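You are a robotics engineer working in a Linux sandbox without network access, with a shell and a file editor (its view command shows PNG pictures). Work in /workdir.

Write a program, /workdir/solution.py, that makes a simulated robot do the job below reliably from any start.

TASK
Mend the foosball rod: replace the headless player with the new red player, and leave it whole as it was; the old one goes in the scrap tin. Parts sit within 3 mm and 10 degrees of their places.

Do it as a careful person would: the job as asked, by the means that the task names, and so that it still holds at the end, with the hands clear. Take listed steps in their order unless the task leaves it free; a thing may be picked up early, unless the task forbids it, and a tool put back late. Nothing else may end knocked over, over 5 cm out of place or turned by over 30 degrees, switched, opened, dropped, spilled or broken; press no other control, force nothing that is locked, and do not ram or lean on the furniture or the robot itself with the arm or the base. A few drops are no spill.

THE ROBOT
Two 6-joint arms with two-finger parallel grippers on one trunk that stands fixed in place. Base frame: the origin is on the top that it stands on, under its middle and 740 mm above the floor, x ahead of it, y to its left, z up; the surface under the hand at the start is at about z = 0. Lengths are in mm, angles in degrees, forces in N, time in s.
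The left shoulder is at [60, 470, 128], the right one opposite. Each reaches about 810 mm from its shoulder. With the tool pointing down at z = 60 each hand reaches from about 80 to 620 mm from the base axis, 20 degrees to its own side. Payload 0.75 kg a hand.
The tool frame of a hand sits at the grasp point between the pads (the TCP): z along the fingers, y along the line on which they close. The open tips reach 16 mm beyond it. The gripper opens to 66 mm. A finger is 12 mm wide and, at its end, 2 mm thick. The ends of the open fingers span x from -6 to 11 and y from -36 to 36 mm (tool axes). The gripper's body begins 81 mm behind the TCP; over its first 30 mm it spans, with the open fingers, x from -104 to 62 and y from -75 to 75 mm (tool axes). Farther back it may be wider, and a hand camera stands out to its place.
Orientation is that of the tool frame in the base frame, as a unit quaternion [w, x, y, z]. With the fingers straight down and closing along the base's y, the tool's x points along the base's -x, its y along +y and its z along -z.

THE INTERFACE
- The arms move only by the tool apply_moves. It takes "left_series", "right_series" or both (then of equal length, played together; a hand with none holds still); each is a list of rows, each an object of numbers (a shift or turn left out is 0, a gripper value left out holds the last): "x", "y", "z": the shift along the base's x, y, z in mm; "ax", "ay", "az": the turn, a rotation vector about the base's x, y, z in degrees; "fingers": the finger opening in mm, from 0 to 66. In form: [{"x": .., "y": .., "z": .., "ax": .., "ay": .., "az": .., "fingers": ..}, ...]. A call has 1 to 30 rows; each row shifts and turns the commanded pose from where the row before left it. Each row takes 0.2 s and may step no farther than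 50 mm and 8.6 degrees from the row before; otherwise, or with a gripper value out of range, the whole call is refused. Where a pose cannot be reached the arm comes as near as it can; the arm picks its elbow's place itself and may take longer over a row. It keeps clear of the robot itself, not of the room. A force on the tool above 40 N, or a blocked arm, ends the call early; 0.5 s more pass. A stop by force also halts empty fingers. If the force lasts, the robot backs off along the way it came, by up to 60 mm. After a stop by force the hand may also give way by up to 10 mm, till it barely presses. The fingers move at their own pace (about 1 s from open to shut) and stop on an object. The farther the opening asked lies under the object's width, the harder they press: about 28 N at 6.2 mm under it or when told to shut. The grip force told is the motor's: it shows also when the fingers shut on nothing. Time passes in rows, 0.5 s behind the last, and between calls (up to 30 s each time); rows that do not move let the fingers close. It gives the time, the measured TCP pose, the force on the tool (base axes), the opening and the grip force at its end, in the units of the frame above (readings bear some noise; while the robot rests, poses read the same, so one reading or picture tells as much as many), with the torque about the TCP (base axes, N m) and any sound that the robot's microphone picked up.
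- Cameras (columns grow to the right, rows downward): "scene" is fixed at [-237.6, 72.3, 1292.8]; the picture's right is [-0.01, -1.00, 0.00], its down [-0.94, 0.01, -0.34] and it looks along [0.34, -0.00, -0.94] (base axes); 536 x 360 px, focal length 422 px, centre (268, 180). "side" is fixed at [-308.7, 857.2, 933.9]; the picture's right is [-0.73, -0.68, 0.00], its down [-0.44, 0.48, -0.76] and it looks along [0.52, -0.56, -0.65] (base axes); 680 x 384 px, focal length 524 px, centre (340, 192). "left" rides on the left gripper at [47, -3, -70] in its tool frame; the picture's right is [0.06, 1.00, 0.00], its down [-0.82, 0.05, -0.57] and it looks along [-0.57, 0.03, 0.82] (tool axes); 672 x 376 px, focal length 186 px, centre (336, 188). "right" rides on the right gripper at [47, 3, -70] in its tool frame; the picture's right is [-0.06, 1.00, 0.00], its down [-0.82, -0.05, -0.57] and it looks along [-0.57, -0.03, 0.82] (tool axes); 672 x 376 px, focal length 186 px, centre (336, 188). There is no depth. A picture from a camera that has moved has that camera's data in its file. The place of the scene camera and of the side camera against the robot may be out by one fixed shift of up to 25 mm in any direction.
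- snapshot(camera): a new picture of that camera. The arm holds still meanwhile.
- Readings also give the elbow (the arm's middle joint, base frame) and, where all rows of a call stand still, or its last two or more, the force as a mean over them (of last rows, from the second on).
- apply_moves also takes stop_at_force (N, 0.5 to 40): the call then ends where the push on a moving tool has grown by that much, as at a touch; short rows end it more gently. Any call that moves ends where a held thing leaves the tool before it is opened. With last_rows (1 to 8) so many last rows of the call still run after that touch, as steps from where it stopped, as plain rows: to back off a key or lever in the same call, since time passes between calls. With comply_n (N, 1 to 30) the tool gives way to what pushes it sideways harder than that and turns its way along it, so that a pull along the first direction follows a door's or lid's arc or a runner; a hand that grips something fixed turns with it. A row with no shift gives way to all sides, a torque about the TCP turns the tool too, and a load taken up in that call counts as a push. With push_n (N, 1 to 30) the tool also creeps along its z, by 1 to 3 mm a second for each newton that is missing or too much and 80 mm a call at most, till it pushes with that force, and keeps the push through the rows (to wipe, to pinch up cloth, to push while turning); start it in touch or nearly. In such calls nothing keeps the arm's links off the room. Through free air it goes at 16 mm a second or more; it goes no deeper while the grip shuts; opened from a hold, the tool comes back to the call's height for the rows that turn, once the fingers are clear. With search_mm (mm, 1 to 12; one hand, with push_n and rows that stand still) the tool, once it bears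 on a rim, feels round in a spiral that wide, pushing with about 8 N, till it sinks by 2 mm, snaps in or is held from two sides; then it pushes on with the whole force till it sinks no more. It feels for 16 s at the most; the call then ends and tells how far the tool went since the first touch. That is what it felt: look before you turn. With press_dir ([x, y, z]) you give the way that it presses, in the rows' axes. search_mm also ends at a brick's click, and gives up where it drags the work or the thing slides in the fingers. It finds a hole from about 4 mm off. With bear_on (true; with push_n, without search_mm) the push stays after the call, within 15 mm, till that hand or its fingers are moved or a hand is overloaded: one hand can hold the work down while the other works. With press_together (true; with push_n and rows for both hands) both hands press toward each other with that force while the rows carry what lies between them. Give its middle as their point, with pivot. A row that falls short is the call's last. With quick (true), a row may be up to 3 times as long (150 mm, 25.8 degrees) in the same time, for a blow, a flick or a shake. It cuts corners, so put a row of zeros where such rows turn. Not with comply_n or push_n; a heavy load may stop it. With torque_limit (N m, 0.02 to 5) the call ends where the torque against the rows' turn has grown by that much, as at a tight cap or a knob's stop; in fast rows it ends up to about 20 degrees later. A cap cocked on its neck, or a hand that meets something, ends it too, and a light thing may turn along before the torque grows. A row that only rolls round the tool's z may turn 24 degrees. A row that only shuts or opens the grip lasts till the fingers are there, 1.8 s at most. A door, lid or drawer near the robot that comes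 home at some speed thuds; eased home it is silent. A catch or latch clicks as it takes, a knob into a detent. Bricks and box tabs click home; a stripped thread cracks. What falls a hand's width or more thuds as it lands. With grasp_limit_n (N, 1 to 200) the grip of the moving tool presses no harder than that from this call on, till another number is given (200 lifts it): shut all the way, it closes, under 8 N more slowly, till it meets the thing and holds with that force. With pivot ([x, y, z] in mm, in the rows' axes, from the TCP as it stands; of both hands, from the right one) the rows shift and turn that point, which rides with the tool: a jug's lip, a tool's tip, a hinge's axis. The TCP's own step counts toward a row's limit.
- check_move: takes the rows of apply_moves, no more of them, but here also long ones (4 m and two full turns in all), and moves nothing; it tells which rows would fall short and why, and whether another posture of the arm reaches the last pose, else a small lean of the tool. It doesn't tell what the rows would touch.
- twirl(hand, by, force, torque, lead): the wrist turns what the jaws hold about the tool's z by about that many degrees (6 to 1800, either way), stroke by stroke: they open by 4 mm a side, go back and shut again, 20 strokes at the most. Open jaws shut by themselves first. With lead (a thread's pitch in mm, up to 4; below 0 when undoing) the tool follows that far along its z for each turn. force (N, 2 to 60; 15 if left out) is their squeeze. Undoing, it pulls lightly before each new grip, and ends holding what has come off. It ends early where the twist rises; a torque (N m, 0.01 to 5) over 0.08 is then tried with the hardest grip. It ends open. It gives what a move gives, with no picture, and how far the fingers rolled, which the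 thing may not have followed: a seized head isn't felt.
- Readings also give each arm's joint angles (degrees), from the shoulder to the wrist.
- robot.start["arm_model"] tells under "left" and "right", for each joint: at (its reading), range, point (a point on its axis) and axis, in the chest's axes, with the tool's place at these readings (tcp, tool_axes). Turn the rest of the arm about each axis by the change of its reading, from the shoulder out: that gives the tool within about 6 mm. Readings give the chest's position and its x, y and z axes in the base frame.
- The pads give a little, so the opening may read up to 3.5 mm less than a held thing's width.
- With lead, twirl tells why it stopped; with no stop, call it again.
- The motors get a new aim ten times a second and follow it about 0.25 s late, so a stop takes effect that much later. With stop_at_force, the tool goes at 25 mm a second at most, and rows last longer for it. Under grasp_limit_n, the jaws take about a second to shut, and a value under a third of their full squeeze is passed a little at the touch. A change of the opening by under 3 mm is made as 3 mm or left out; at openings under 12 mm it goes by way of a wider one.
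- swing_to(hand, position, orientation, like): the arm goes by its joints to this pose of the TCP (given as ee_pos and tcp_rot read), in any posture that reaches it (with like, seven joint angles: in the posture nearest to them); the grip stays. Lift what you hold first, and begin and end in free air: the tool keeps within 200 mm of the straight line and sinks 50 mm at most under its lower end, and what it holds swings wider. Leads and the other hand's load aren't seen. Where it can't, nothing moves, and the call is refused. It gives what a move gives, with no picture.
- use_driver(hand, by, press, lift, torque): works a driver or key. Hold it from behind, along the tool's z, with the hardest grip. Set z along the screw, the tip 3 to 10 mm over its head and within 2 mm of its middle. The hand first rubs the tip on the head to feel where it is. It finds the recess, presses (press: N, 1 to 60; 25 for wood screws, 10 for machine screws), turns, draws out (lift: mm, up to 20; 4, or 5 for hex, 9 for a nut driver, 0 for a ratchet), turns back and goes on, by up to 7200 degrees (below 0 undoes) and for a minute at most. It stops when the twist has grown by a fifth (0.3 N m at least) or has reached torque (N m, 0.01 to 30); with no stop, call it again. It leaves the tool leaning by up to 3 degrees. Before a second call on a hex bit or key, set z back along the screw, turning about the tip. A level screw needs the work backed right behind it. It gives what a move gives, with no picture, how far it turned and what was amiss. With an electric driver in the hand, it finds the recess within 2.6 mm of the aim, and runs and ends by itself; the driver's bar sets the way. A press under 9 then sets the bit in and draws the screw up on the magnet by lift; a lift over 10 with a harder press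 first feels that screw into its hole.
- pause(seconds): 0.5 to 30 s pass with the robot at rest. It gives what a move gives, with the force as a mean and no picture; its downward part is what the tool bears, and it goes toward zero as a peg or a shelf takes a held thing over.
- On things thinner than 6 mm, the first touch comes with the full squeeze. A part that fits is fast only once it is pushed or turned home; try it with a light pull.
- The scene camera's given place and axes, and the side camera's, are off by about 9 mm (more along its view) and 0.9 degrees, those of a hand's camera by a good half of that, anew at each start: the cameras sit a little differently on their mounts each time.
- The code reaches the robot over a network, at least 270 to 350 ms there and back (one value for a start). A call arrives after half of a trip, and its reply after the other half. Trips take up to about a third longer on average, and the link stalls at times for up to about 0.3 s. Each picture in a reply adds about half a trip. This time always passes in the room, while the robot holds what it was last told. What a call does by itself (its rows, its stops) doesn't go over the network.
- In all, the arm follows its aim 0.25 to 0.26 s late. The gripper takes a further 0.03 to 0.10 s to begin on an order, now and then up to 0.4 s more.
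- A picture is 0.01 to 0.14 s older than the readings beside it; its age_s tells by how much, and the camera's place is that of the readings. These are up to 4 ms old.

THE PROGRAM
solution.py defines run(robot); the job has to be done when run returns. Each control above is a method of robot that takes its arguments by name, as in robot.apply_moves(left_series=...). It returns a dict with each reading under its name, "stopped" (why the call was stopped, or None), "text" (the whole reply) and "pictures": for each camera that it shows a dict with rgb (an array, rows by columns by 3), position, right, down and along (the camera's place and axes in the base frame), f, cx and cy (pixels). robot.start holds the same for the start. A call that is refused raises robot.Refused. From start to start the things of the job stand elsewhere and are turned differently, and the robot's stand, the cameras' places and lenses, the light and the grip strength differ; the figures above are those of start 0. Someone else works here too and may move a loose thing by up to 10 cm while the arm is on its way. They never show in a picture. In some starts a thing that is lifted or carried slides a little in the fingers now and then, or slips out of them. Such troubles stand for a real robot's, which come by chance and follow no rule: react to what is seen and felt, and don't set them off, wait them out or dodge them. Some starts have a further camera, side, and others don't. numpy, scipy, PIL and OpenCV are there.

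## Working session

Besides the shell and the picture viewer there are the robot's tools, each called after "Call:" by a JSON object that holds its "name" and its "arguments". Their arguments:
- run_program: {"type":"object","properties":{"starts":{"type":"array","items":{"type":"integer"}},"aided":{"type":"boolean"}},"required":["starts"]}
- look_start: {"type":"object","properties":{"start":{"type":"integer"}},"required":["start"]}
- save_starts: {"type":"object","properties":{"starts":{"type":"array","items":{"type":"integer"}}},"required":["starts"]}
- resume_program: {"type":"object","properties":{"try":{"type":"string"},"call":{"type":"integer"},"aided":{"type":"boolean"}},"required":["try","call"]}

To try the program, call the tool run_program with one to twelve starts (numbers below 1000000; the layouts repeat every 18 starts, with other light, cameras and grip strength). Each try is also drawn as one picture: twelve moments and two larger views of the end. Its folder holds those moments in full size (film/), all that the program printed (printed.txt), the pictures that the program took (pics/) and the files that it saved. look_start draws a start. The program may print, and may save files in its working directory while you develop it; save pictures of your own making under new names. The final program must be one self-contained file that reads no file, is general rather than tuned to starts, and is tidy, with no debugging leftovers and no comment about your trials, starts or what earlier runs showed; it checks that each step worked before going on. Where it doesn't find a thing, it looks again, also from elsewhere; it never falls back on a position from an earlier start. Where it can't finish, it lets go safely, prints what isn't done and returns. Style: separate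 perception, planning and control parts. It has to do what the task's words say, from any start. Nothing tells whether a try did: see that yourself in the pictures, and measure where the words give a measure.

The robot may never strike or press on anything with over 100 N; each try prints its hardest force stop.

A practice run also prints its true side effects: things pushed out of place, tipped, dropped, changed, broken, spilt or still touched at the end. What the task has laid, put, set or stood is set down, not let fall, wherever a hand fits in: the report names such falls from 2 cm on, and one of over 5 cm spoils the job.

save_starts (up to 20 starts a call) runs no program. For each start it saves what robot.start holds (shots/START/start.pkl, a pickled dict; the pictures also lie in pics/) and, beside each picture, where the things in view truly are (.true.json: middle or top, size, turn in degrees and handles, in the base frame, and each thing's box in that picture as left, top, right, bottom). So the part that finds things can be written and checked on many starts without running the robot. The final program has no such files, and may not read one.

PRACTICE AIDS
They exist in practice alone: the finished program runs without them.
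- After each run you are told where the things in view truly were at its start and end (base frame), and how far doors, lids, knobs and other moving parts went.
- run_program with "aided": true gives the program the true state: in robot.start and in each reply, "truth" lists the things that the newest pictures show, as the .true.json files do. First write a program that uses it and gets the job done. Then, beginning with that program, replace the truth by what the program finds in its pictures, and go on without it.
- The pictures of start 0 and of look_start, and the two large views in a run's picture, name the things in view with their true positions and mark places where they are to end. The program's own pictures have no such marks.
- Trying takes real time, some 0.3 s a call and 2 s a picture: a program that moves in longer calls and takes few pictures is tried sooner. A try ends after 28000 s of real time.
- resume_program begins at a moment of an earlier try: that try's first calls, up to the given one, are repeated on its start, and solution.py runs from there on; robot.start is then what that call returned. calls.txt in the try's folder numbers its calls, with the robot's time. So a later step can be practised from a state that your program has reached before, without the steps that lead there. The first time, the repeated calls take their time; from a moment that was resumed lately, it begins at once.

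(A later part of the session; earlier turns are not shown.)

View /workdir/pics/rods.png

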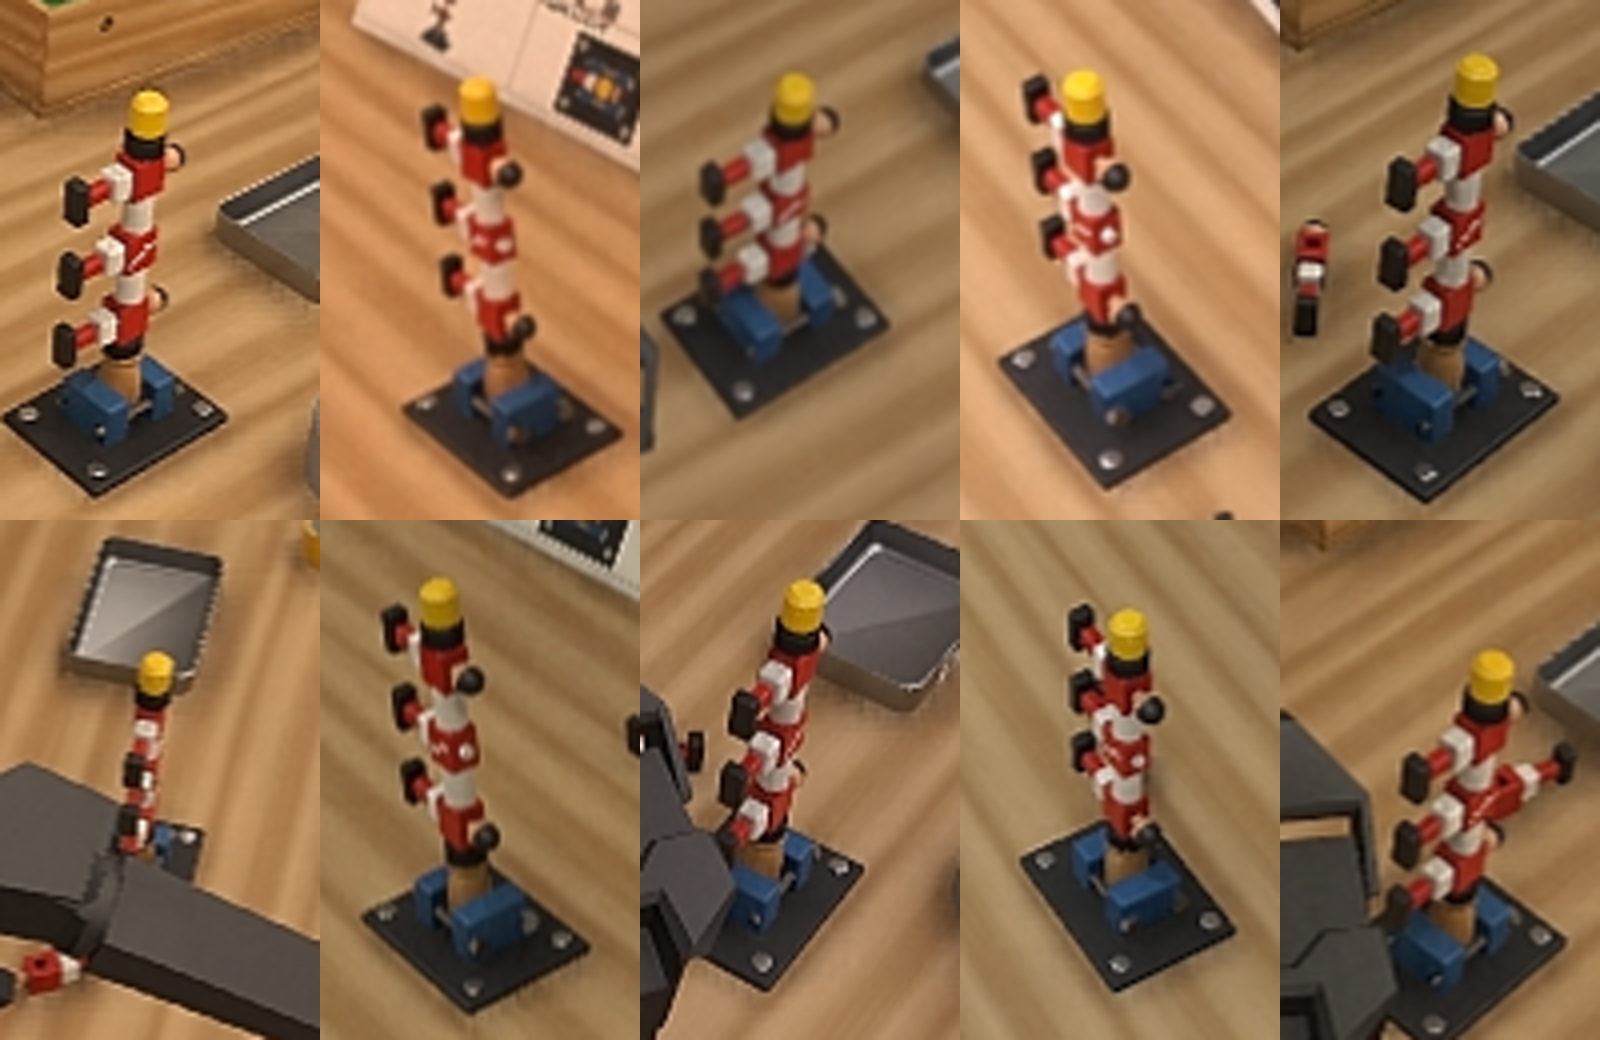

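```bash
mkdir -p /workdir/dev; cd /workdir; cat > dev/base.py <<'E'
import numpy as np, pickle, cv2, time
from scipy.spatial.transform import Rotation as Rot
np.set_printoptions(precision=1,suppress=True,linewidth=160)
def q2R(q): return Rot.from_quat([q[1],q[2],q[3],q[0]]).as_matrix()
def R2q(R):
    x,y,z,w=Rot.from_matrix(R).as_quat(); return [float(w),float(x),float(y),float(z)]
def rz(a): return Rot.from_euler('z',a,degrees=True).as_matrix()
def ry(a): return Rot.from_euler('y',a,degrees=True).as_matrix()
def rx(a): return Rot.from_euler('x',a,degrees=True).as_matrix()
DOWN=np.diag([-1.,1,-1])
def ori(yaw,pitch=0): return rz(yaw)@ry(-pitch)@DOWN
class X:
    def __init__(s,robot):
        s.r=robot; s.last=robot.start; s.log=[('start',robot.start)]
        s.cmd={h:s.pose(h) for h in('left','right')}
    def pose(s,h): return np.array(s.last[h+'_ee_pos']),q2R(s.last[h+'_tcp_rot'])
    def note(s,tag,rep):
        if 'left_ee_pos' in rep: s.last=rep
        s.log.append((tag,rep)); return rep
    def show(s,h,tag=''):
        p,R=s.pose(h); cp,cR=s.cmd[h]
        print(tag,'t',s.last['time_s'],'p',p,'p-cmd',p-cp,'rot-cmd',Rot.from_matrix(R@cR.T).as_rotvec(degrees=True),'F',s.last[h+'_wrist_force'],'gap',s.last[h+'_finger_gap'],s.last[h+'_finger_force'],'stop',s.last['stopped'],list(s.last.get('pictures',{})))
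    def go(s,h,p=None,R=None,fingers=None,step=30,rstep=7,tag='',hold=0,**kw):
        cp,cR=s.cmd[h]
        p=cp if p is None else np.array(p,float); R=cR if R is None else R
        d=p-cp; w=Rot.from_matrix(R@cR.T).as_rotvec(degrees=True)
        n=max(1,int(np.ceil(max(np.linalg.norm(d)/step,np.linalg.norm(w)/rstep))))
        rows=[dict(zip(('x','y','z','ax','ay','az'),map(float,np.r_[d,w]/n))) for _ in range(n)]+[{'x':0.} for _ in range(hold)]
        if fingers is not None: rows[0]['fingers']=fingers
        while rows:
            s.note(tag,s.r.apply_moves(**{h+'_series':rows[:30]},**kw)); rows=rows[30:]
        s.cmd[h]=(p,R); s.show(h,tag)
    def snap(s,c,tag=''): return s.note(tag,s.r.snapshot(camera=c))
    def save(s): pickle.dump(s.log,open('log.pkl','wb'))
E
cat > dev/e1.py <<'E'
def run(robot):
    x=X(robot)
    T=robot.start['truth']
    print(T if not isinstance(T,list) else [t['name'] for t in T])
    T=T['things'] if isinstance(T,dict) else T
    c=np.array([t for t in T if t['name']=='yellow end cap'][0]['centre']);c[2]=0
    n=np.array([t for t in T if t['name']=='red player' and t['centre'][2]<30][0]['centre'])
    x.go('left',[480,450,300],ori(0,0),tag='leaf')
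    print(x.last['text'])
    r=x.snap('left','leaf'); print(r['text'],list(r))
    x.go('left',[400,450,330],ori(0,0),tag='a')
    x.go('left',c+[0,0,330],ori(-60,0),tag='over');x.snap('left')
    x.go('left',c+[0,0,280],ori(-60,0),tag='over');x.snap('left')
    x.go('left',c+[0,0,280],ori(-90,0),tag='over');x.snap('left')
    x.go('left',c+[0,0,280],ori(0,0),tag='over');x.snap('left')
    x.go('left',c+[60,0,280],ori(0,0),tag='over');x.snap('left')
    x.go('left',c+[140,100,280],ori(-120,0),tag='over');x.snap('left')
    x.go('left',c+[70,100,180],ori(-120,15),tag='over');x.snap('left')
    x.go('left',c+[140,100,280],ori(-120,0),tag='over')
    x.go('left',[n[0],n[1],280],ori(-50,0),tag='over')
    x.go('left',[n[0],n[1],70],ori(-50,0),tag='over');x.snap('left')
    x.go('left',[n[0],n[1],60],ori(0,0),tag='over');x.snap('left')
    x.go('left',[n[0],n[1],300],tag='over')
    x.save()
E
cat dev/base.py dev/e1.py > solution.py
```

```text
(no output)
```

Call:
{"name": "run_program", "arguments": {"starts": [7], "aided": true}}

```text
start 7: the program ran to its end; ended at 37 s after 24 calls; force stops 0; side effects: none; picture: runs/002_start7/film.png
truly, at the start (base frame, mm): rubber buffer middle [240.0, 200.0, 69.0], turned -90.0 degrees; red player middle [240.0, 212.0, 90.0], turned -90.0 degrees; white spacer middle [240.0, 200.0, 117.0], turned -90.0 degrees; red player middle [477.0, 293.0, 14.0], turned 1.0 degrees; white spacer middle [240.0, 200.0, 171.0], turned -90.0 degrees; red player middle [240.0, 212.0, 197.0], turned -90.0 degrees; rubber buffer middle [240.0, 201.0, 219.0], turned -90.0 degrees; yellow end cap middle [240.0, 200.0, 238.0], turned -90.0 degrees; headless player middle [240.0, 222.0, 144.0], turned -90.0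 degrees; foot scrap top [290.0, -70.0, 4.0], turned -90.0 degrees; yellow dip pot middle [150.0, -200.0, 19.0], turned -83.0 degrees
truly, at the end (base frame, mm): rubber buffer middle [240.0, 200.0, 69.0], turned -90.0 degrees; red player middle [240.0, 212.0, 90.0], turned -90.0 degrees; white spacer middle [240.0, 200.0, 117.0], turned -90.0 degrees; red player middle [477.0, 293.0, 14.0], turned 1.0 degrees; white spacer middle [240.0, 200.0, 171.0], turned -90.0 degrees; red player middle [240.0, 212.0, 197.0], turned -90.0 degrees; rubber buffer middle [240.0, 201.0, 219.0], turned -90.0 degrees; yellow end cap middle [240.0, 200.0, 238.0], turned -90.0 degrees; headless player middle [240.0, 222.0, 144.0], turned -90.0 degrees; foot scrap top [290.0, -70.0, 4.0], turned -90.0 degrees; foosball rod leaflet middle [645.0, 642.0, 133.0], turned -86.0 degrees; yellow dip pot middle [150.0, -200.0, 19.0], turned -83.0 degrees
] gap 66.0 0.1 stop None []
time_s: 2.5
left_ee_pos: [475.4, 450.3, 298.7]
left_tcp_rot: [-0.008, -0.001, 1.0, -0.004]
left_wrist_force: [-16.5, 0.9, -10.1]
left_wrist_torque: [0.11, 0.41, 0.02]
left_finger_gap: 66.0
left_finger_force: 0.1
left_joint angles: [2.5, 14.9, 0.0, 56.5, 0.5, 109.5, 2.7]
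left_elbow: [195.0, 464.1, 403.1]
right_ee_pos: [300.7, -470.0, 326.3]
right_tcp_rot: [-0.003, 0.0, 1.0, 0.0]
right_wrist_force: [-0.3, 0.5, -0.6]
right_wrist_torque: [0.03, -0.23, 0.04]
right_finger_gap: 66.0
right_finger_force: 0.0
right_joint angles: [0.0, -19.2, 0.0, 90.8, 0.0, 108.9, -0.1]
right_elbow: [17.1, -470.1, 430.9]
left joints allow a turn about the tool's z of: [170.0, -170.0]
chest position: [0.0, 0.0, 127.9]
chest axes: [[1.0, 0.0, 0.0], [0.0, 1.0, 0.0], [0.0, 0.0, 1.0]]
taken ['stopped', 'text', 'taken', 'truth', 'pictures']
a t 4.4 p [406.1 452.8 324.1] p-cmd [ 6.1  2.8 -5.9] rot-cmd [-0.5  0.8  0.1] F [14.8, 0.4, 8.7] gap 66.0 0.2 stop None []
over t 7.2 p [239.2 203.5 328.7] p-cmd [-0.8  3.5 -1.3] rot-cmd [-0.1  0.7  0.5] F [-6.2, 9.5, -11.6] gap 66.0 0.1 stop None []
over t 8.9 p [241.3 198.6 275.6] p-cmd [ 1.3 -1.4 -4.4] rot-cmd [0.7 1.3 0.3] F [8.8, -10.5, 7.2] gap 66.0 0.2 stop None []
over t 11.2 p [240.4 198.6 274.7] p-cmd [ 0.4 -1.4 -5.3] rot-cmd [0.7 1.4 0.2] F [6.7, -9.4, 6.8] gap 66.0 0.1 stop None []
over t 15.1 p [240.8 198.9 275.1] p-cmd [ 0.8 -1.1 -4.9] rot-cmd [ 0.7  0.5 -0.5] F [2.9, -2.9, -1.5] gap 66.0 0.1 stop None []
over t 16.8 p [295.7 201.5 278.4] p-cmd [-4.3  1.5 -1.6] rot-cmd [ 0.1 -0.2 -0.2] F [-8.9, 9.7, -10.4] gap 66.0 0.0 stop None []
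over t 21.7 p [375.6 301.7 279.3] p-cmd [-4.4  1.7 -0.7] rot-cmd [0.1 1.5 0. ] F [-9.7, 4.6, -7.3] gap 66.0 0.1 stop None []
over t 24.0 p [309.1 302.2 178.3] p-cmd [-0.9  2.2 -1.7] rot-cmd [ 0.8  2.3 -0.6] F [11.0, -4.9, 3.7] gap 66.0 0.0 stop None []
over t 26.3 p [376.  303.9 278.3] p-cmd [-4.   3.9 -1.7] rot-cmd [-0.2  1.5  0.2] F [-10.9, 5.7, -9.7] gap 66.0 0.1 stop None []
over t 29.1 p [473.3 294.6 277.7] p-cmd [-3.7  1.6 -2.3] rot-cmd [-0.4  1.  -0.6] F [-19.1, 7.2, -12.2] gap 66.0 0.0 stop None []
over t 31.4 p [473.1 294.6  74. ] p-cmd [-3.9  1.6  4. ] rot-cmd [-0.5  0.3 -0.2] F [3.3, -2.8, 5.0] gap 66.0 0.1 stop None []
over t 34.2 p [474.4 296.1  62.6] p-cmd [-2.6  3.1  2.6] rot-cmd [-0.3 -0.2 -0.5] F [3.9, -1.1, 4.8] gap 66.0 0.1 stop None []
over t 37.2 p [475.6 295.4 296.7] p-cmd [-1.4  2.4 -3.3] rot-cmd [-0.2  0.1 -0.3] F [-19.0, 8.7, -14.2] gap 66.0 0.1 stop None []
```

```bash
cd /workdir; ls -R runs/002_start7 | head -70; head -c 600 runs/002_start7/calls.txt; head -3 runs/002_start7/printed.txt | cut -c1-400
```

```text
runs/002_start7:
calls.txt
film
film.png
log.pkl
pics
printed.txt
solution.py

runs/002_start7/film:
00_0s.png
01_7s.png
02_7s.png
03_15s.png
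04_15s.png
05_22s.png
06_22s.png
07_29s.png
08_29s.png
09_34s.png
10_34s.png
11_37s.png

runs/002_start7/pics:
000_left.json
000_left.png
000_right.json
000_right.png
000_scene.json
000_scene.png
000_side.json
000_side.png
002_left.json
002_left.png
006_left.json
006_left.png
008_left.json
008_left.png
010_left.json
010_left.png
013_left.json
013_left.png
015_left.json
015_left.png
018_left.json
018_left.png
020_left.json
020_left.png
025_left.json
025_left.png
028_left.json
028_left.png
1 2.5 s apply_moves
2 2.8 s snapshot
3 4.4 s apply_moves
4 7.2 s apply_moves
5 7.5 s snapshot
6 8.9 s apply_moves
7 9.2 s snapshot
8 11.2 s apply_moves
9 11.5 s snapshot
10 15.1 s apply_moves
11 15.4 s snapshot
12 16.8 s apply_moves
13 17.2 s snapshot
14 21.7 s apply_moves
15 22.0 s snapshot
16 24.0 s apply_moves
17 24.3 s snapshot
18 26.3 s apply_moves
19 29.1 s apply_moves
20 31.4 s apply_moves
21 31.7 s snapshot
22 34.2 s apply_moves
23 34.6 s snapshot
24 37.2 s apply_moves
['rubber buffer', 'red player', 'white spacer', 'red player', 'white spacer', 'red player', 'rubber buffer', 'yellow end cap', 'headless player', 'foot scrap', 'yellow dip pot']
leaf t 2.5 p [475.4 450.3 298.7] p-cmd [-4.6  0.3 -1.3] rot-cmd [-0.5  0.9  0.1] F [-16.5, 0.9, -10.1] gap 66.0 0.1 stop None []
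time_s: 2.5
```

```bash
cd /workdir; cat > dev/mont.py <<'E'
import sys,cv2,numpy as np
def mont(ims,cols,out):
    h=max(i.shape[0] for i in ims);w=max(i.shape[1] for i in ims)
    ims=[np.pad(i,((0,h-i.shape[0]),(0,w-i.shape[1]),(0,0))) for i in ims]
    while len(ims)%cols: ims.append(np.zeros_like(ims[0]))
    cv2.imwrite(out,np.vstack([np.hstack(ims[i:i+cols]) for i in range(0,len(ims),cols)]))
if __name__=='__main__':
    cols=int(sys.argv[1]); mont([cv2.imread(f) for f in sys.argv[2:]],cols,'pics/m.png')
E
cd runs/002_start7/pics; F=$(ls $PWD/0{02,06,08,10,13,15,18,20,25,28}_left.png); cd /workdir; python3 dev/mont.py 2 $F
```

```text
(no output)
```

View /workdir/pics/m.png

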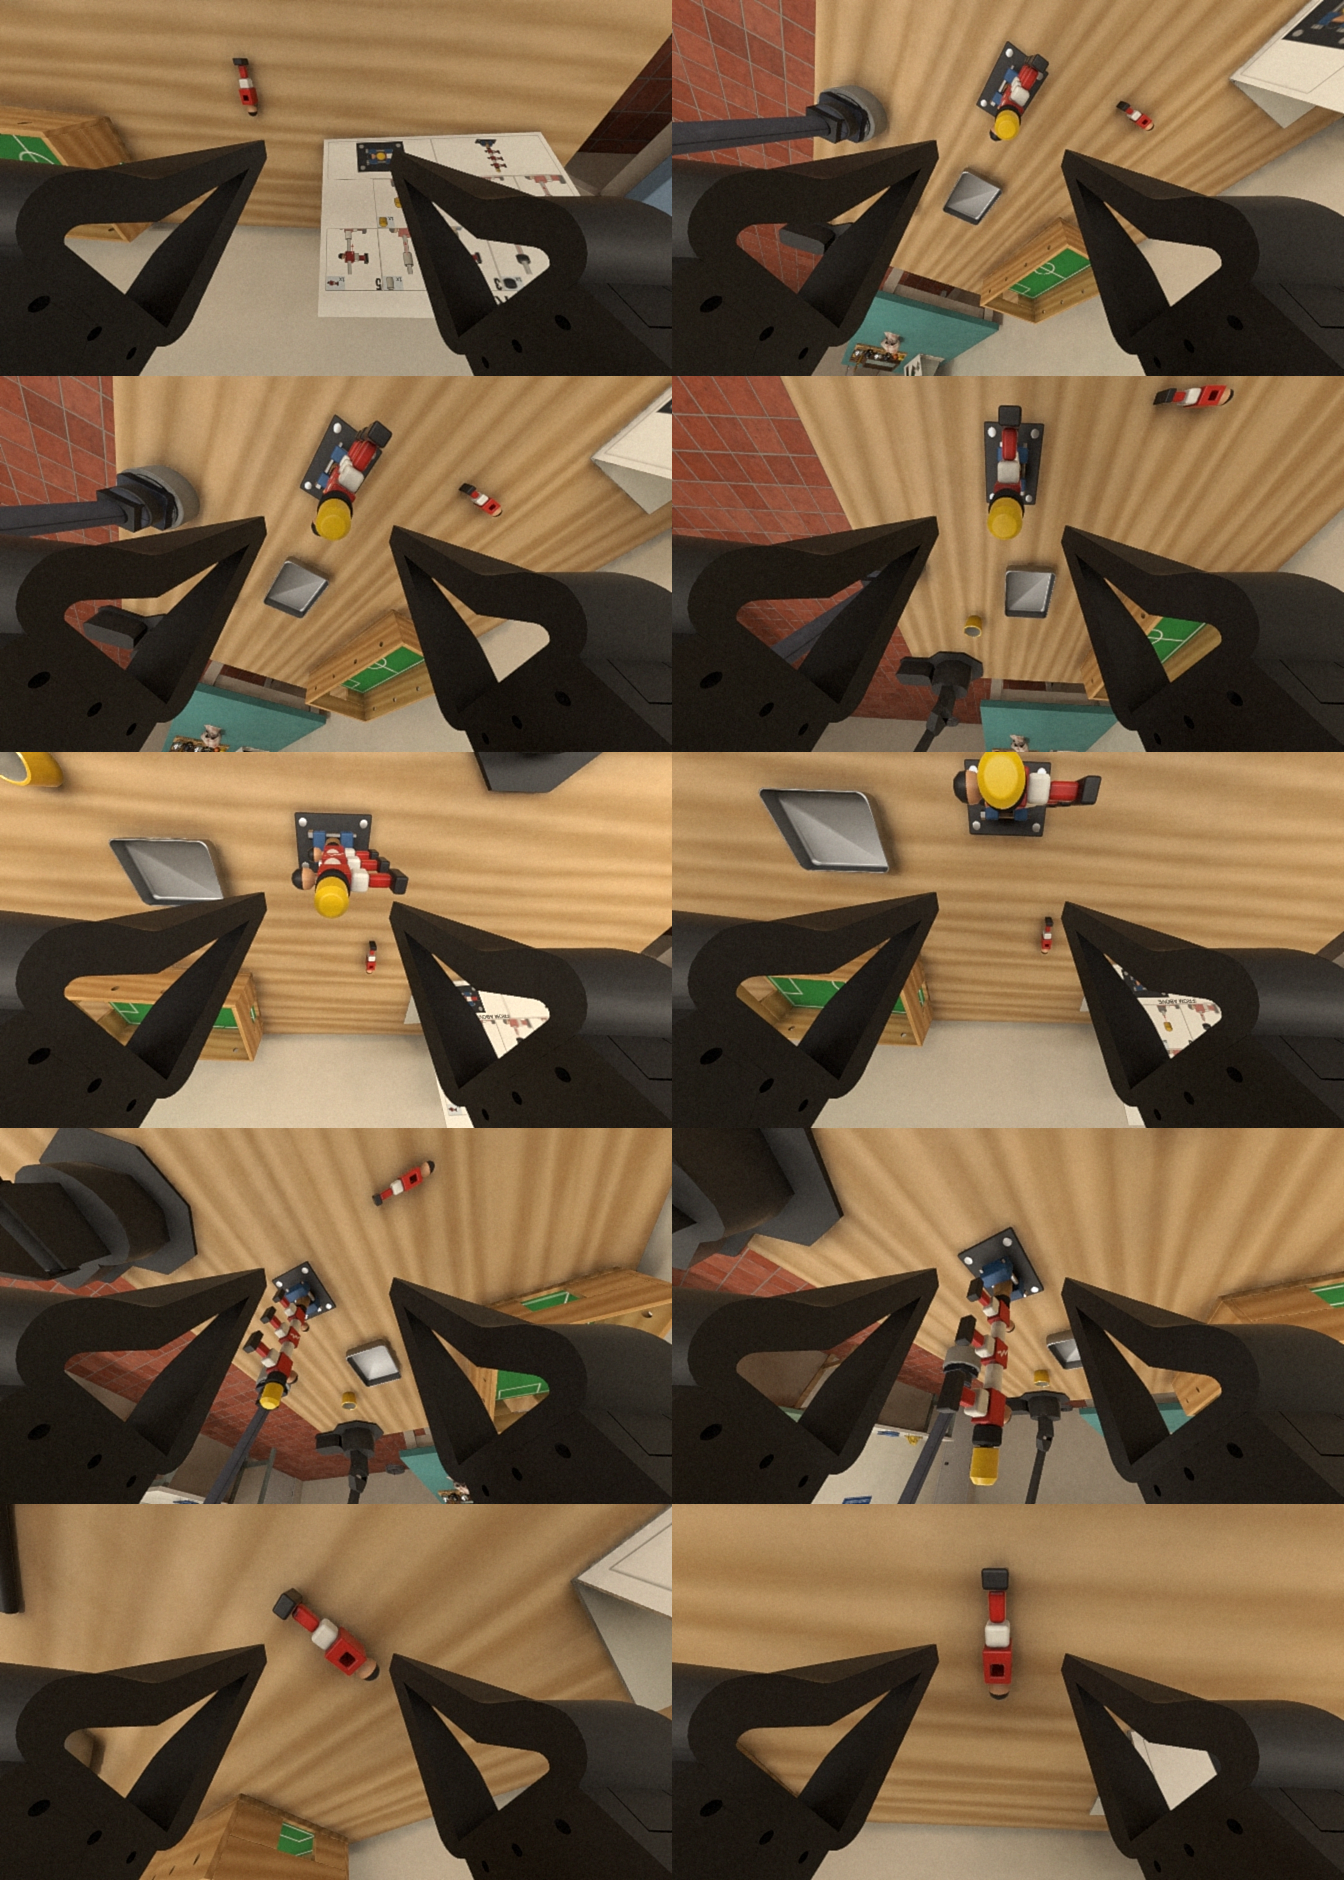

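```bash
cd /workdir; python3 - <<'E'
import cv2,sys,numpy as np
sys.path.insert(0,'dev')
from mont import mont
def crop(f,x0,y0,w,h,k):
    return cv2.resize(cv2.imread(f)[y0:y0+h,x0:x0+w],None,fx=k,fy=k,interpolation=cv2.INTER_CUBIC)
P='runs/002_start7/pics/'
a=crop(P+'028_left.png',280,55,100,150,5)
b=crop(P+'025_left.png',265,65,120,150,5)
c=crop(P+'020_left.png',255,130,100,240,3.1)
d=crop(P+'015_left.png',270,0,170,100,4)
e=crop('shots/0/pics/000_side.png',45,155,255,215,3.4)
mont([np.hstack([a,b]),np.hstack([c[:740],cv2.resize(e,(877,740))])],1,'pics/m.png')
E
```

```text
(no output)
```

View /workdir/pics/m.png

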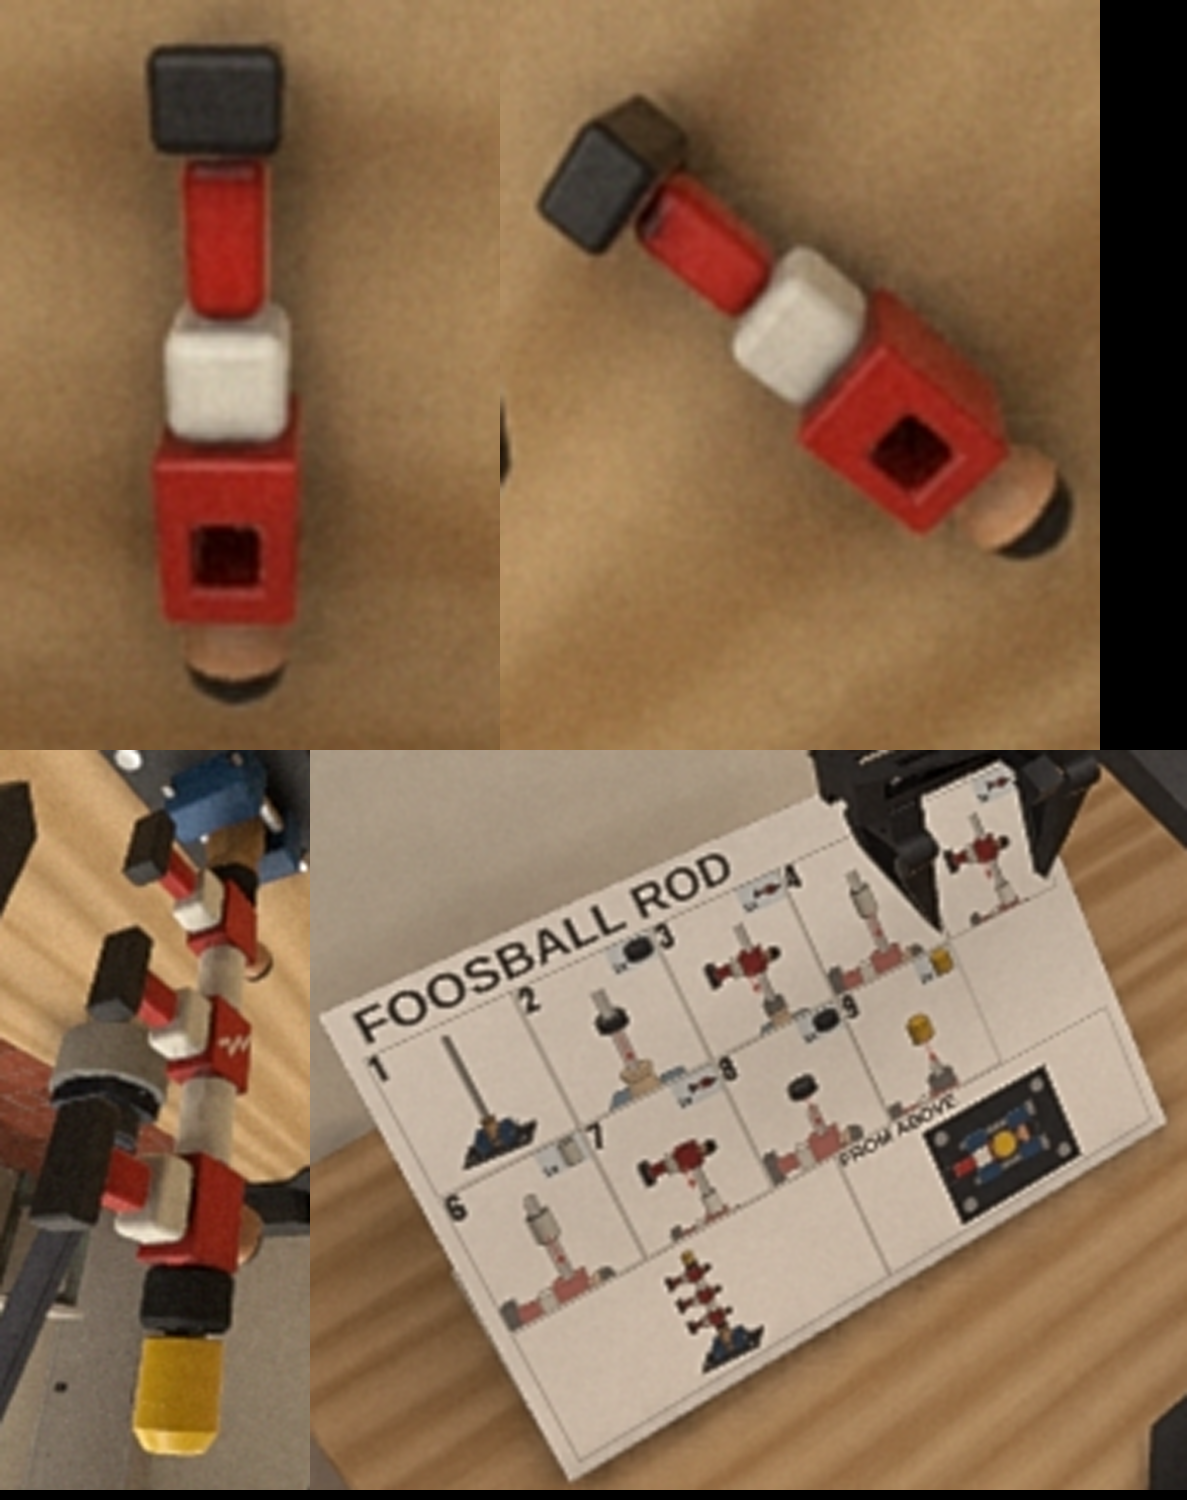

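```bash
cd /workdir; python3 - <<'E'
import cv2,sys,numpy as np,pickle
sys.path.insert(0,'dev')
from mont import mont
log=pickle.load(open('runs/002_start7/log.pkl','rb'))
def proj(p,X):
    d=np.array(X)-p['position']
    z=d@p['along']
    return np.array([p['cx']+p['f']*(d@p['right'])/z,p['cy']+p['f']*(d@p['down'])/z])
ims=[]
for tag,r in log[1:]:
    if r.get('pictures'):
        p=r['pictures']['left']
        o=[]
        for t in r['truth']:
            if 'box' in t and (t['name'] in('yellow end cap','yellow dip pot') or t['centre'][2]==14):
                b=t['box'];o.append((t['name'][:10],np.round(proj(p,t['centre']),1).tolist(),((b[0]+b[2])/2,(b[1]+b[3])/2)))
        print(p['f'],o)
        u,v=proj(p,[240,200,20])
        if 0<u<672 and 0<v<376: ims.append(cv2.resize(cv2.getRectSubPix(p['rgb'],(120,120),(round(u)+.5,round(v)+.5)),None,fx=4,fy=4,interpolation=cv2.INTER_CUBIC)[:,:,::-1])
mont(ims[:6],3,'pics/m.png')
E
```

```text
186.1 []
186.1 []
186.1 []
186.1 []
186.1 []
186.1 []
186.1 []
186.1 []
186.1 []
186.1 []
```

View /workdir/pics/m.png

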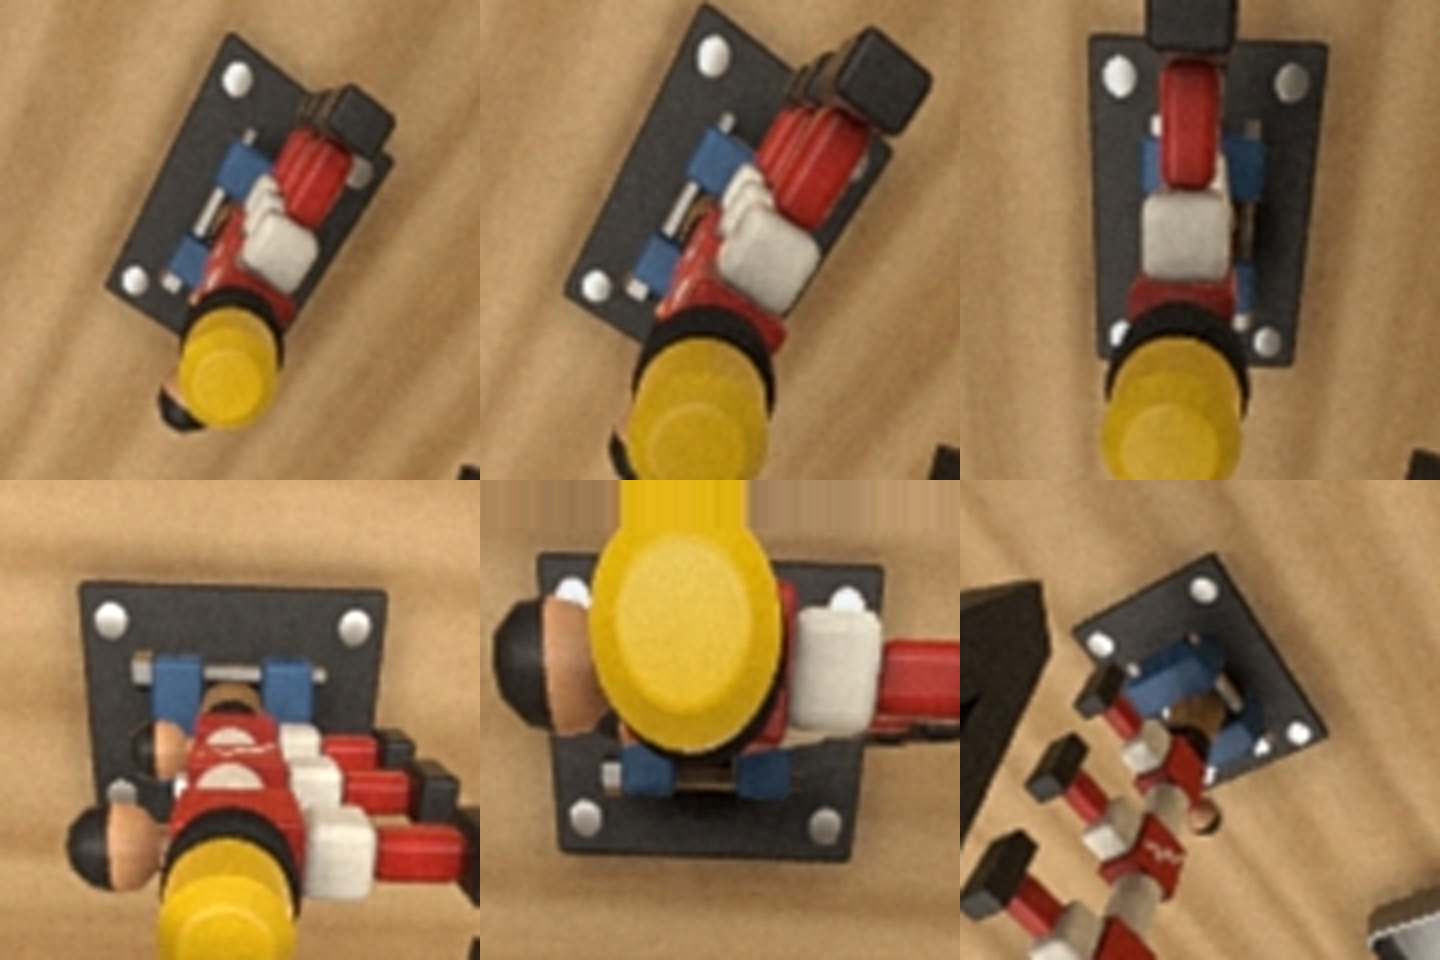

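```bash
cd /workdir; cat > dev/e2.py <<'E'
def run(robot):
    x=X(robot)
    T=robot.start['truth']
    c=np.array([t for t in T if t['name']=='yellow end cap'][0]['centre']);c[2]=0
    x.go('left',c+[120,100,340],ori(-90,0),tag='f66');x.snap('left','f66')
    for g in (40,20,0):
        x.go('left',fingers=g,hold=6,tag='f');x.snap('left',f'f{g}')
    x.go('left',fingers=66,hold=6,tag='f')
    V=[([0,0,330],-90,0),([0,0,280],-90,0),([0,40,280],-90,0),([40,0,280],-90,0),([-40,0,280],-90,0),([0,-30,280],-90,0),
       ([0,0,280],-45,0),([0,0,280],0,0),([0,0,280],-135,0),([0,30,280],-90,15),([0,60,290],-90,30),
       ([100,0,280],-90,0),([110,0,200],-90,0),([120,60,130],-110,0),([120,60,60],-135,0),([140,0,60],-170,0),([140,0,200],-170,0),([140,100,280],-120,0),([0,130,280],-90,0),([0,130,200],-90,0)]
    for p,yaw,pitch in V:
        x.go('left',c+p,ori(yaw,pitch),tag='v');x.snap('left','v')
    x.go('left',c+[0,130,290],ori(-90,0),tag='v')
    x.go('left',c+[0,0,290],ori(-60,0),tag='v');x.snap('left','s')
    for ax in range(3):
        for d in (2,2,2,2,-2,-2,-2,-2,-2,-2,-2,2):
            e=np.zeros(3);e[ax]=d
            x.go('left',x.cmd['left'][0]+e,tag=f's{ax} {d}');x.snap('left','s')
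    x.save()
E
cat dev/base.py dev/e2.py > solution.py
```

```text
(no output)
```

Call:
{"name": "run_program", "arguments": {"starts": [2,10], "aided": true}}

```text
start 2: the program ran to its end; ended at 126 s after 124 calls; force stops 0; side effects: none; picture: runs/003_start2/film.png
truly, at the start (base frame, mm): rubber buffer middle [240.0, 100.0, 69.0], turned -90.0 degrees; red player middle [240.0, 112.0, 90.0], turned -90.0 degrees; white spacer middle [240.0, 100.0, 117.0], turned -90.0 degrees; red player middle [190.0, -19.0, 14.0], turned 160.0 degrees; white spacer middle [240.0, 100.0, 171.0], turned -90.0 degrees; red player middle [240.0, 112.0, 197.0], turned -90.0 degrees; rubber buffer middle [240.0, 101.0, 219.0], turned -90.0 degrees; yellow end cap middle [240.0, 100.0, 238.0], turned -90.0 degrees; headless player middle [240.0, 122.0, 144.0], turned -90.0 degrees; foot scrap top [290.0, -170.0, 4.0], turned -90.0 degrees; yellow dip pot middle [150.0, -300.0, 19.0], turned -83.0 degrees; foosball rod leaflet middle [626.0, 439.0, 133.0], turned -97.0 degrees; scrap tin middle [290.0, -170.0, 14.0], turned -90.0 degrees
truly, at the end (base frame, mm): rubber buffer middle [240.0, 100.0, 69.0], turned -90.0 degrees; red player middle [240.0, 112.0, 90.0], turned -90.0 degrees; white spacer middle [240.0, 100.0, 117.0], turned -90.0 degrees; red player middle [190.0, -19.0, 14.0], turned 160.0 degrees; white spacer middle [240.0, 100.0, 171.0], turned -90.0 degrees; red player middle [240.0, 112.0, 197.0], turned -90.0 degrees; rubber buffer middle [240.0, 101.0, 219.0], turned -90.0 degrees; yellow end cap middle [240.0, 100.0, 238.0], turned -90.0 degrees; headless player middle [240.0, 122.0, 144.0], turned -90.0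 degrees; foot scrap top [290.0, -170.0, 4.0], turned -90.0 degrees; yellow dip pot middle [150.0, -300.0, 19.0], turned -83.0 degrees; scrap tin middle [290.0, -170.0, 14.0], turned -90.0 degrees
, -0.2] gap 66.0 0.2 stop None []
s1 -2 t 96.8 p [237.8 102.8 276.8] p-cmd [  1.8  -1.2 -13.2] rot-cmd [1.5 0.7 0.1] F [-1.5, 3.4, -6.3] gap 66.0 0.0 stop None []
s1 -2 t 98.4 p [238.  101.3 280. ] p-cmd [  2.   -0.7 -10. ] rot-cmd [1.  0.5 0.1] F [-1.9, 7.1, -8.5] gap 66.0 0.1 stop None []
s1 -2 t 100.0 p [237.3 100.2 283.1] p-cmd [ 1.3  0.2 -6.9] rot-cmd [0.6 0.3 0.1] F [-4.2, 10.5, -9.8] gap 66.0 0.2 stop None []
s1 -2 t 101.6 p [236.4  99.  285.8] p-cmd [ 0.4  1.  -4.2] rot-cmd [ 0.1  0.2 -0. ] F [-5.3, 13.7, -10.6] gap 66.0 0.1 stop None []
s1 -2 t 103.2 p [236.1  96.7 287.4] p-cmd [ 0.1  0.7 -2.6] rot-cmd [-0.1  0.1 -0. ] F [-6.2, 14.0, -11.0] gap 66.0 0.0 stop None []
s1 -2 t 104.8 p [236.   94.8 287.1] p-cmd [ 0.   0.8 -2.9] rot-cmd [-0.1  0.1 -0. ] F [-5.2, 14.3, -10.2] gap 66.0 0.0 stop None []
s1 2 t 106.4 p [235.9  94.7 287.3] p-cmd [-0.1 -1.3 -2.7] rot-cmd [-0.1  0.1 -0. ] F [-3.6, 9.7, -6.1] gap 66.0 0.1 stop None []
s2 2 t 108.0 p [235.4  95.5 287.5] p-cmd [-0.6 -0.5 -4.5] rot-cmd [ 0.3  0.2 -0. ] F [-5.4, 12.3, -10.3] gap 66.0 0.0 stop None []
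s2 2 t 109.5 p [235.5  96.  289.4] p-cmd [-0.5  0.  -4.6] rot-cmd [ 0.3  0.2 -0. ] F [-5.8, 13.5, -9.9] gap 66.0 0.1 stop None []
s2 2 t 111.1 p [235.4  95.6 293.4] p-cmd [-0.6 -0.4 -2.6] rot-cmd [-0.1  0.1 -0. ] F [-7.0, 15.3, -11.3] gap 66.0 0.1 stop None []
s2 2 t 112.7 p [235.1  96.1 294.4] p-cmd [-0.9  0.1 -3.6] rot-cmd [ 0.1  0.1 -0. ] F [-5.9, 15.4, -10.6] gap 66.0 0.2 stop None []
s2 -2 t 114.3 p [235.1  95.8 294.5] p-cmd [-0.9 -0.2 -1.5] rot-cmd [ 0.1  0.1 -0. ] F [-0.1, 1.3, 2.8] gap 66.0 0.0 stop None []
s2 -2 t 115.9 p [235.4  95.1 291.7] p-cmd [-0.6 -0.9 -2.3] rot-cmd [ 0.1  0.1 -0. ] F [1.7, -4.6, 7.7] gap 66.0 0.1 stop None []
s2 -2 t 117.5 p [235.6  94.4 289.6] p-cmd [-0.4 -1.6 -2.4] rot-cmd [ 0.1  0.1 -0. ] F [2.9, -3.9, 7.3] gap 66.0 0.1 stop None []
s2 -2 t 119.1 p [235.6  94.  287.3] p-cmd [-0.4 -2.  -2.7] rot-cmd [ 0.1  0.2 -0. ] F [2.5, -5.1, 6.6] gap 66.0 0.0 stop None []
s2 -2 t 120.7 p [235.9  93.7 283.5] p-cmd [-0.1 -2.3 -4.5] rot-cmd [ 0.3  0.3 -0. ] F [4.2, -7.9, 8.0] gap 66.0 0.0 stop None []
s2 -2 t 122.3 p [236.   93.5 281.4] p-cmd [ 0.  -2.5 -4.6] rot-cmd [ 0.4  0.3 -0. ] F [3.7, -7.3, 6.5] gap 66.0 0.1 stop None []
s2 -2 t 123.9 p [236.1  93.2 278.3] p-cmd [ 0.1 -2.8 -5.7] rot-cmd [ 0.6  0.3 -0. ] F [4.7, -8.2, 7.3] gap 66.0 0.0 stop None []
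s2 2 t 125.4 p [235.9  93.6 278.3] p-cmd [-0.1 -2.4 -7.7] rot-cmd [ 0.6  0.3 -0. ] F [-3.4, 9.1, -8.8] gap 66.0 0.1 stop None []

start 10: the program ran to its end; ended at 130 s after 124 calls; force stops 0; side effects: none; picture: runs/003_start10/film.png
truly, at the start (base frame, mm): red player middle [140.0, 112.0, 90.0], turned -90.0 degrees; white spacer middle [140.0, 100.0, 117.0], turned -90.0 degrees; red player middle [260.0, 50.0, 14.0], turned 36.0 degrees; white spacer middle [140.0, 100.0, 171.0], turned -90.0 degrees; red player middle [140.0, 112.0, 197.0], turned -90.0 degrees; rubber buffer middle [140.0, 101.0, 219.0], turned -90.0 degrees; yellow end cap middle [140.0, 100.0, 238.0], turned -90.0 degrees; headless player middle [140.0, 122.0, 144.0], turned -90.0 degrees; foot scrap top [190.0, -170.0, 4.0], turned -90.0 degrees; stripped foosball game middle [550.0, -320.0, 50.0], turned -94.0 degrees; foosball rod leaflet middle [468.0, 518.0, 133.0], turned -110.0 degrees; yellow dip pot middle [50.0, -300.0, 19.0], turned -83.0 degrees
truly, at the end (base frame, mm): red player middle [140.0, 112.0, 90.0], turned -90.0 degrees; white spacer middle [140.0, 100.0, 117.0], turned -90.0 degrees; red player middle [260.0, 50.0, 14.0], turned 36.0 degrees; white spacer middle [140.0, 100.0, 171.0], turned -90.0 degrees; red player middle [140.0, 112.0, 197.0], turned -90.0 degrees; rubber buffer middle [140.0, 101.0, 219.0], turned -90.0 degrees; yellow end cap middle [140.0, 100.0, 238.0], turned -90.0 degrees; headless player middle [140.0, 122.0, 144.0], turned -90.0 degrees; foot scrap top [190.0, -170.0, 4.0], turned -90.0 degrees; scrap tin middle [190.0, -170.0, 14.0], turned -90.0 degrees; stripped foosball game middle [550.0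, -320.0, 50.0], turned -94.0 degrees; yellow dip pot middle [50.0, -300.0, 19.0], turned -83.0 degrees
1.1] rot-cmd [1.6 0.7 0.1] F [0.2, -2.7, -2.0] gap 66.0 0.1 stop None []
s1 -2 t 99.8 p [135.5 103.6 280.5] p-cmd [-0.5 -0.4 -9.5] rot-cmd [1.3 0.6 0.1] F [-2.1, 3.0, -6.8] gap 66.0 0.1 stop None []
s1 -2 t 101.4 p [135.6 102.5 282.7] p-cmd [-0.4  0.5 -7.3] rot-cmd [0.9 0.6 0.1] F [-1.2, 7.4, -7.8] gap 66.0 0.0 stop None []
s1 -2 t 103.0 p [135.9 101.3 285.6] p-cmd [-0.1  1.3 -4.4] rot-cmd [0.2 0.4 0.2] F [-1.3, 10.0, -7.9] gap 66.0 0.1 stop None []
s1 -2 t 104.7 p [135.8 100.4 287.4] p-cmd [-0.2  2.4 -2.6] rot-cmd [0.1 0.4 0.2] F [-1.9, 12.9, -8.0] gap 66.0 0.0 stop None []
s1 -2 t 106.3 p [136.1  98.6 288.3] p-cmd [ 0.1  2.6 -1.7] rot-cmd [0.1 0.4 0.2] F [-2.3, 12.9, -9.3] gap 66.0 0.1 stop None []
s1 -2 t 107.8 p [135.6  97.  288.1] p-cmd [-0.4  3.  -1.9] rot-cmd [0.1 0.4 0.2] F [-1.8, 13.3, -8.5] gap 66.0 0.0 stop None []
s1 2 t 109.5 p [135.6  96.7 288. ] p-cmd [-0.4  0.7 -2. ] rot-cmd [0.1 0.4 0.2] F [-1.2, 4.9, -1.6] gap 66.0 0.2 stop None []
s2 2 t 111.1 p [135.4  96.8 289.4] p-cmd [-0.6  0.8 -2.6] rot-cmd [-0.1  0.3  0.2] F [-2.5, 14.2, -9.3] gap 66.0 0.1 stop None []
s2 2 t 112.8 p [135.1  97.1 290.7] p-cmd [-0.9  1.1 -3.3] rot-cmd [ 0.1  0.4 -0. ] F [-3.2, 12.7, -9.7] gap 66.0 0.0 stop None []
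s2 2 t 114.4 p [135.4  97.2 292.8] p-cmd [-0.6  1.2 -3.2] rot-cmd [ 0.1  0.4 -0. ] F [-1.7, 12.1, -9.5] gap 66.0 0.1 stop None []
s2 2 t 116.0 p [135.3  96.7 294.7] p-cmd [-0.7  0.7 -3.3] rot-cmd [ 0.1  0.4 -0. ] F [-2.5, 13.2, -8.5] gap 66.0 0.0 stop None []
s2 -2 t 117.7 p [135.3  96.6 294.7] p-cmd [-0.7  0.6 -1.3] rot-cmd [ 0.1  0.4 -0. ] F [-0.2, 0.4, 2.6] gap 66.0 0.1 stop None []
s2 -2 t 119.4 p [135.5  96.4 293.2] p-cmd [-0.5  0.4 -0.8] rot-cmd [ 0.1  0.4 -0. ] F [1.2, -4.5, 6.4] gap 66.0 0.1 stop None []
s2 -2 t 121.0 p [135.6  95.9 289.6] p-cmd [-0.4 -0.1 -2.4] rot-cmd [ 0.1  0.5 -0. ] F [0.3, -6.5, 6.6] gap 66.0 0.1 stop None []
s2 -2 t 122.7 p [135.5  95.7 286.9] p-cmd [-0.5 -0.3 -3.1] rot-cmd [0.4 0.4 0.1] F [2.4, -7.2, 7.0] gap 66.0 0.1 stop None []
s2 -2 t 124.3 p [135.8  95.5 283.7] p-cmd [-0.2 -0.5 -4.3] rot-cmd [0.5 0.5 0.1] F [0.6, -6.6, 6.3] gap 66.0 0.1 stop None []
s2 -2 t 126.0 p [135.9  95.1 283.1] p-cmd [-0.1 -0.9 -2.9] rot-cmd [0.4 0.5 0.1] F [1.6, -6.6, 6.1] gap 66.0 0.0 stop None []
s2 -2 t 127.6 p [135.8  94.6 279.9] p-cmd [-0.2 -1.4 -4.1] rot-cmd [0.4 0.5 0.1] F [0.7, -6.7, 6.3] gap 66.0 0.0 stop None []
s2 2 t 129.2 p [135.5  94.6 278.8] p-cmd [-0.5 -1.4 -7.2] rot-cmd [0.5 0.5 0.1] F [0.5, -2.5, 1.3] gap 66.0 0.1 stop None []
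```

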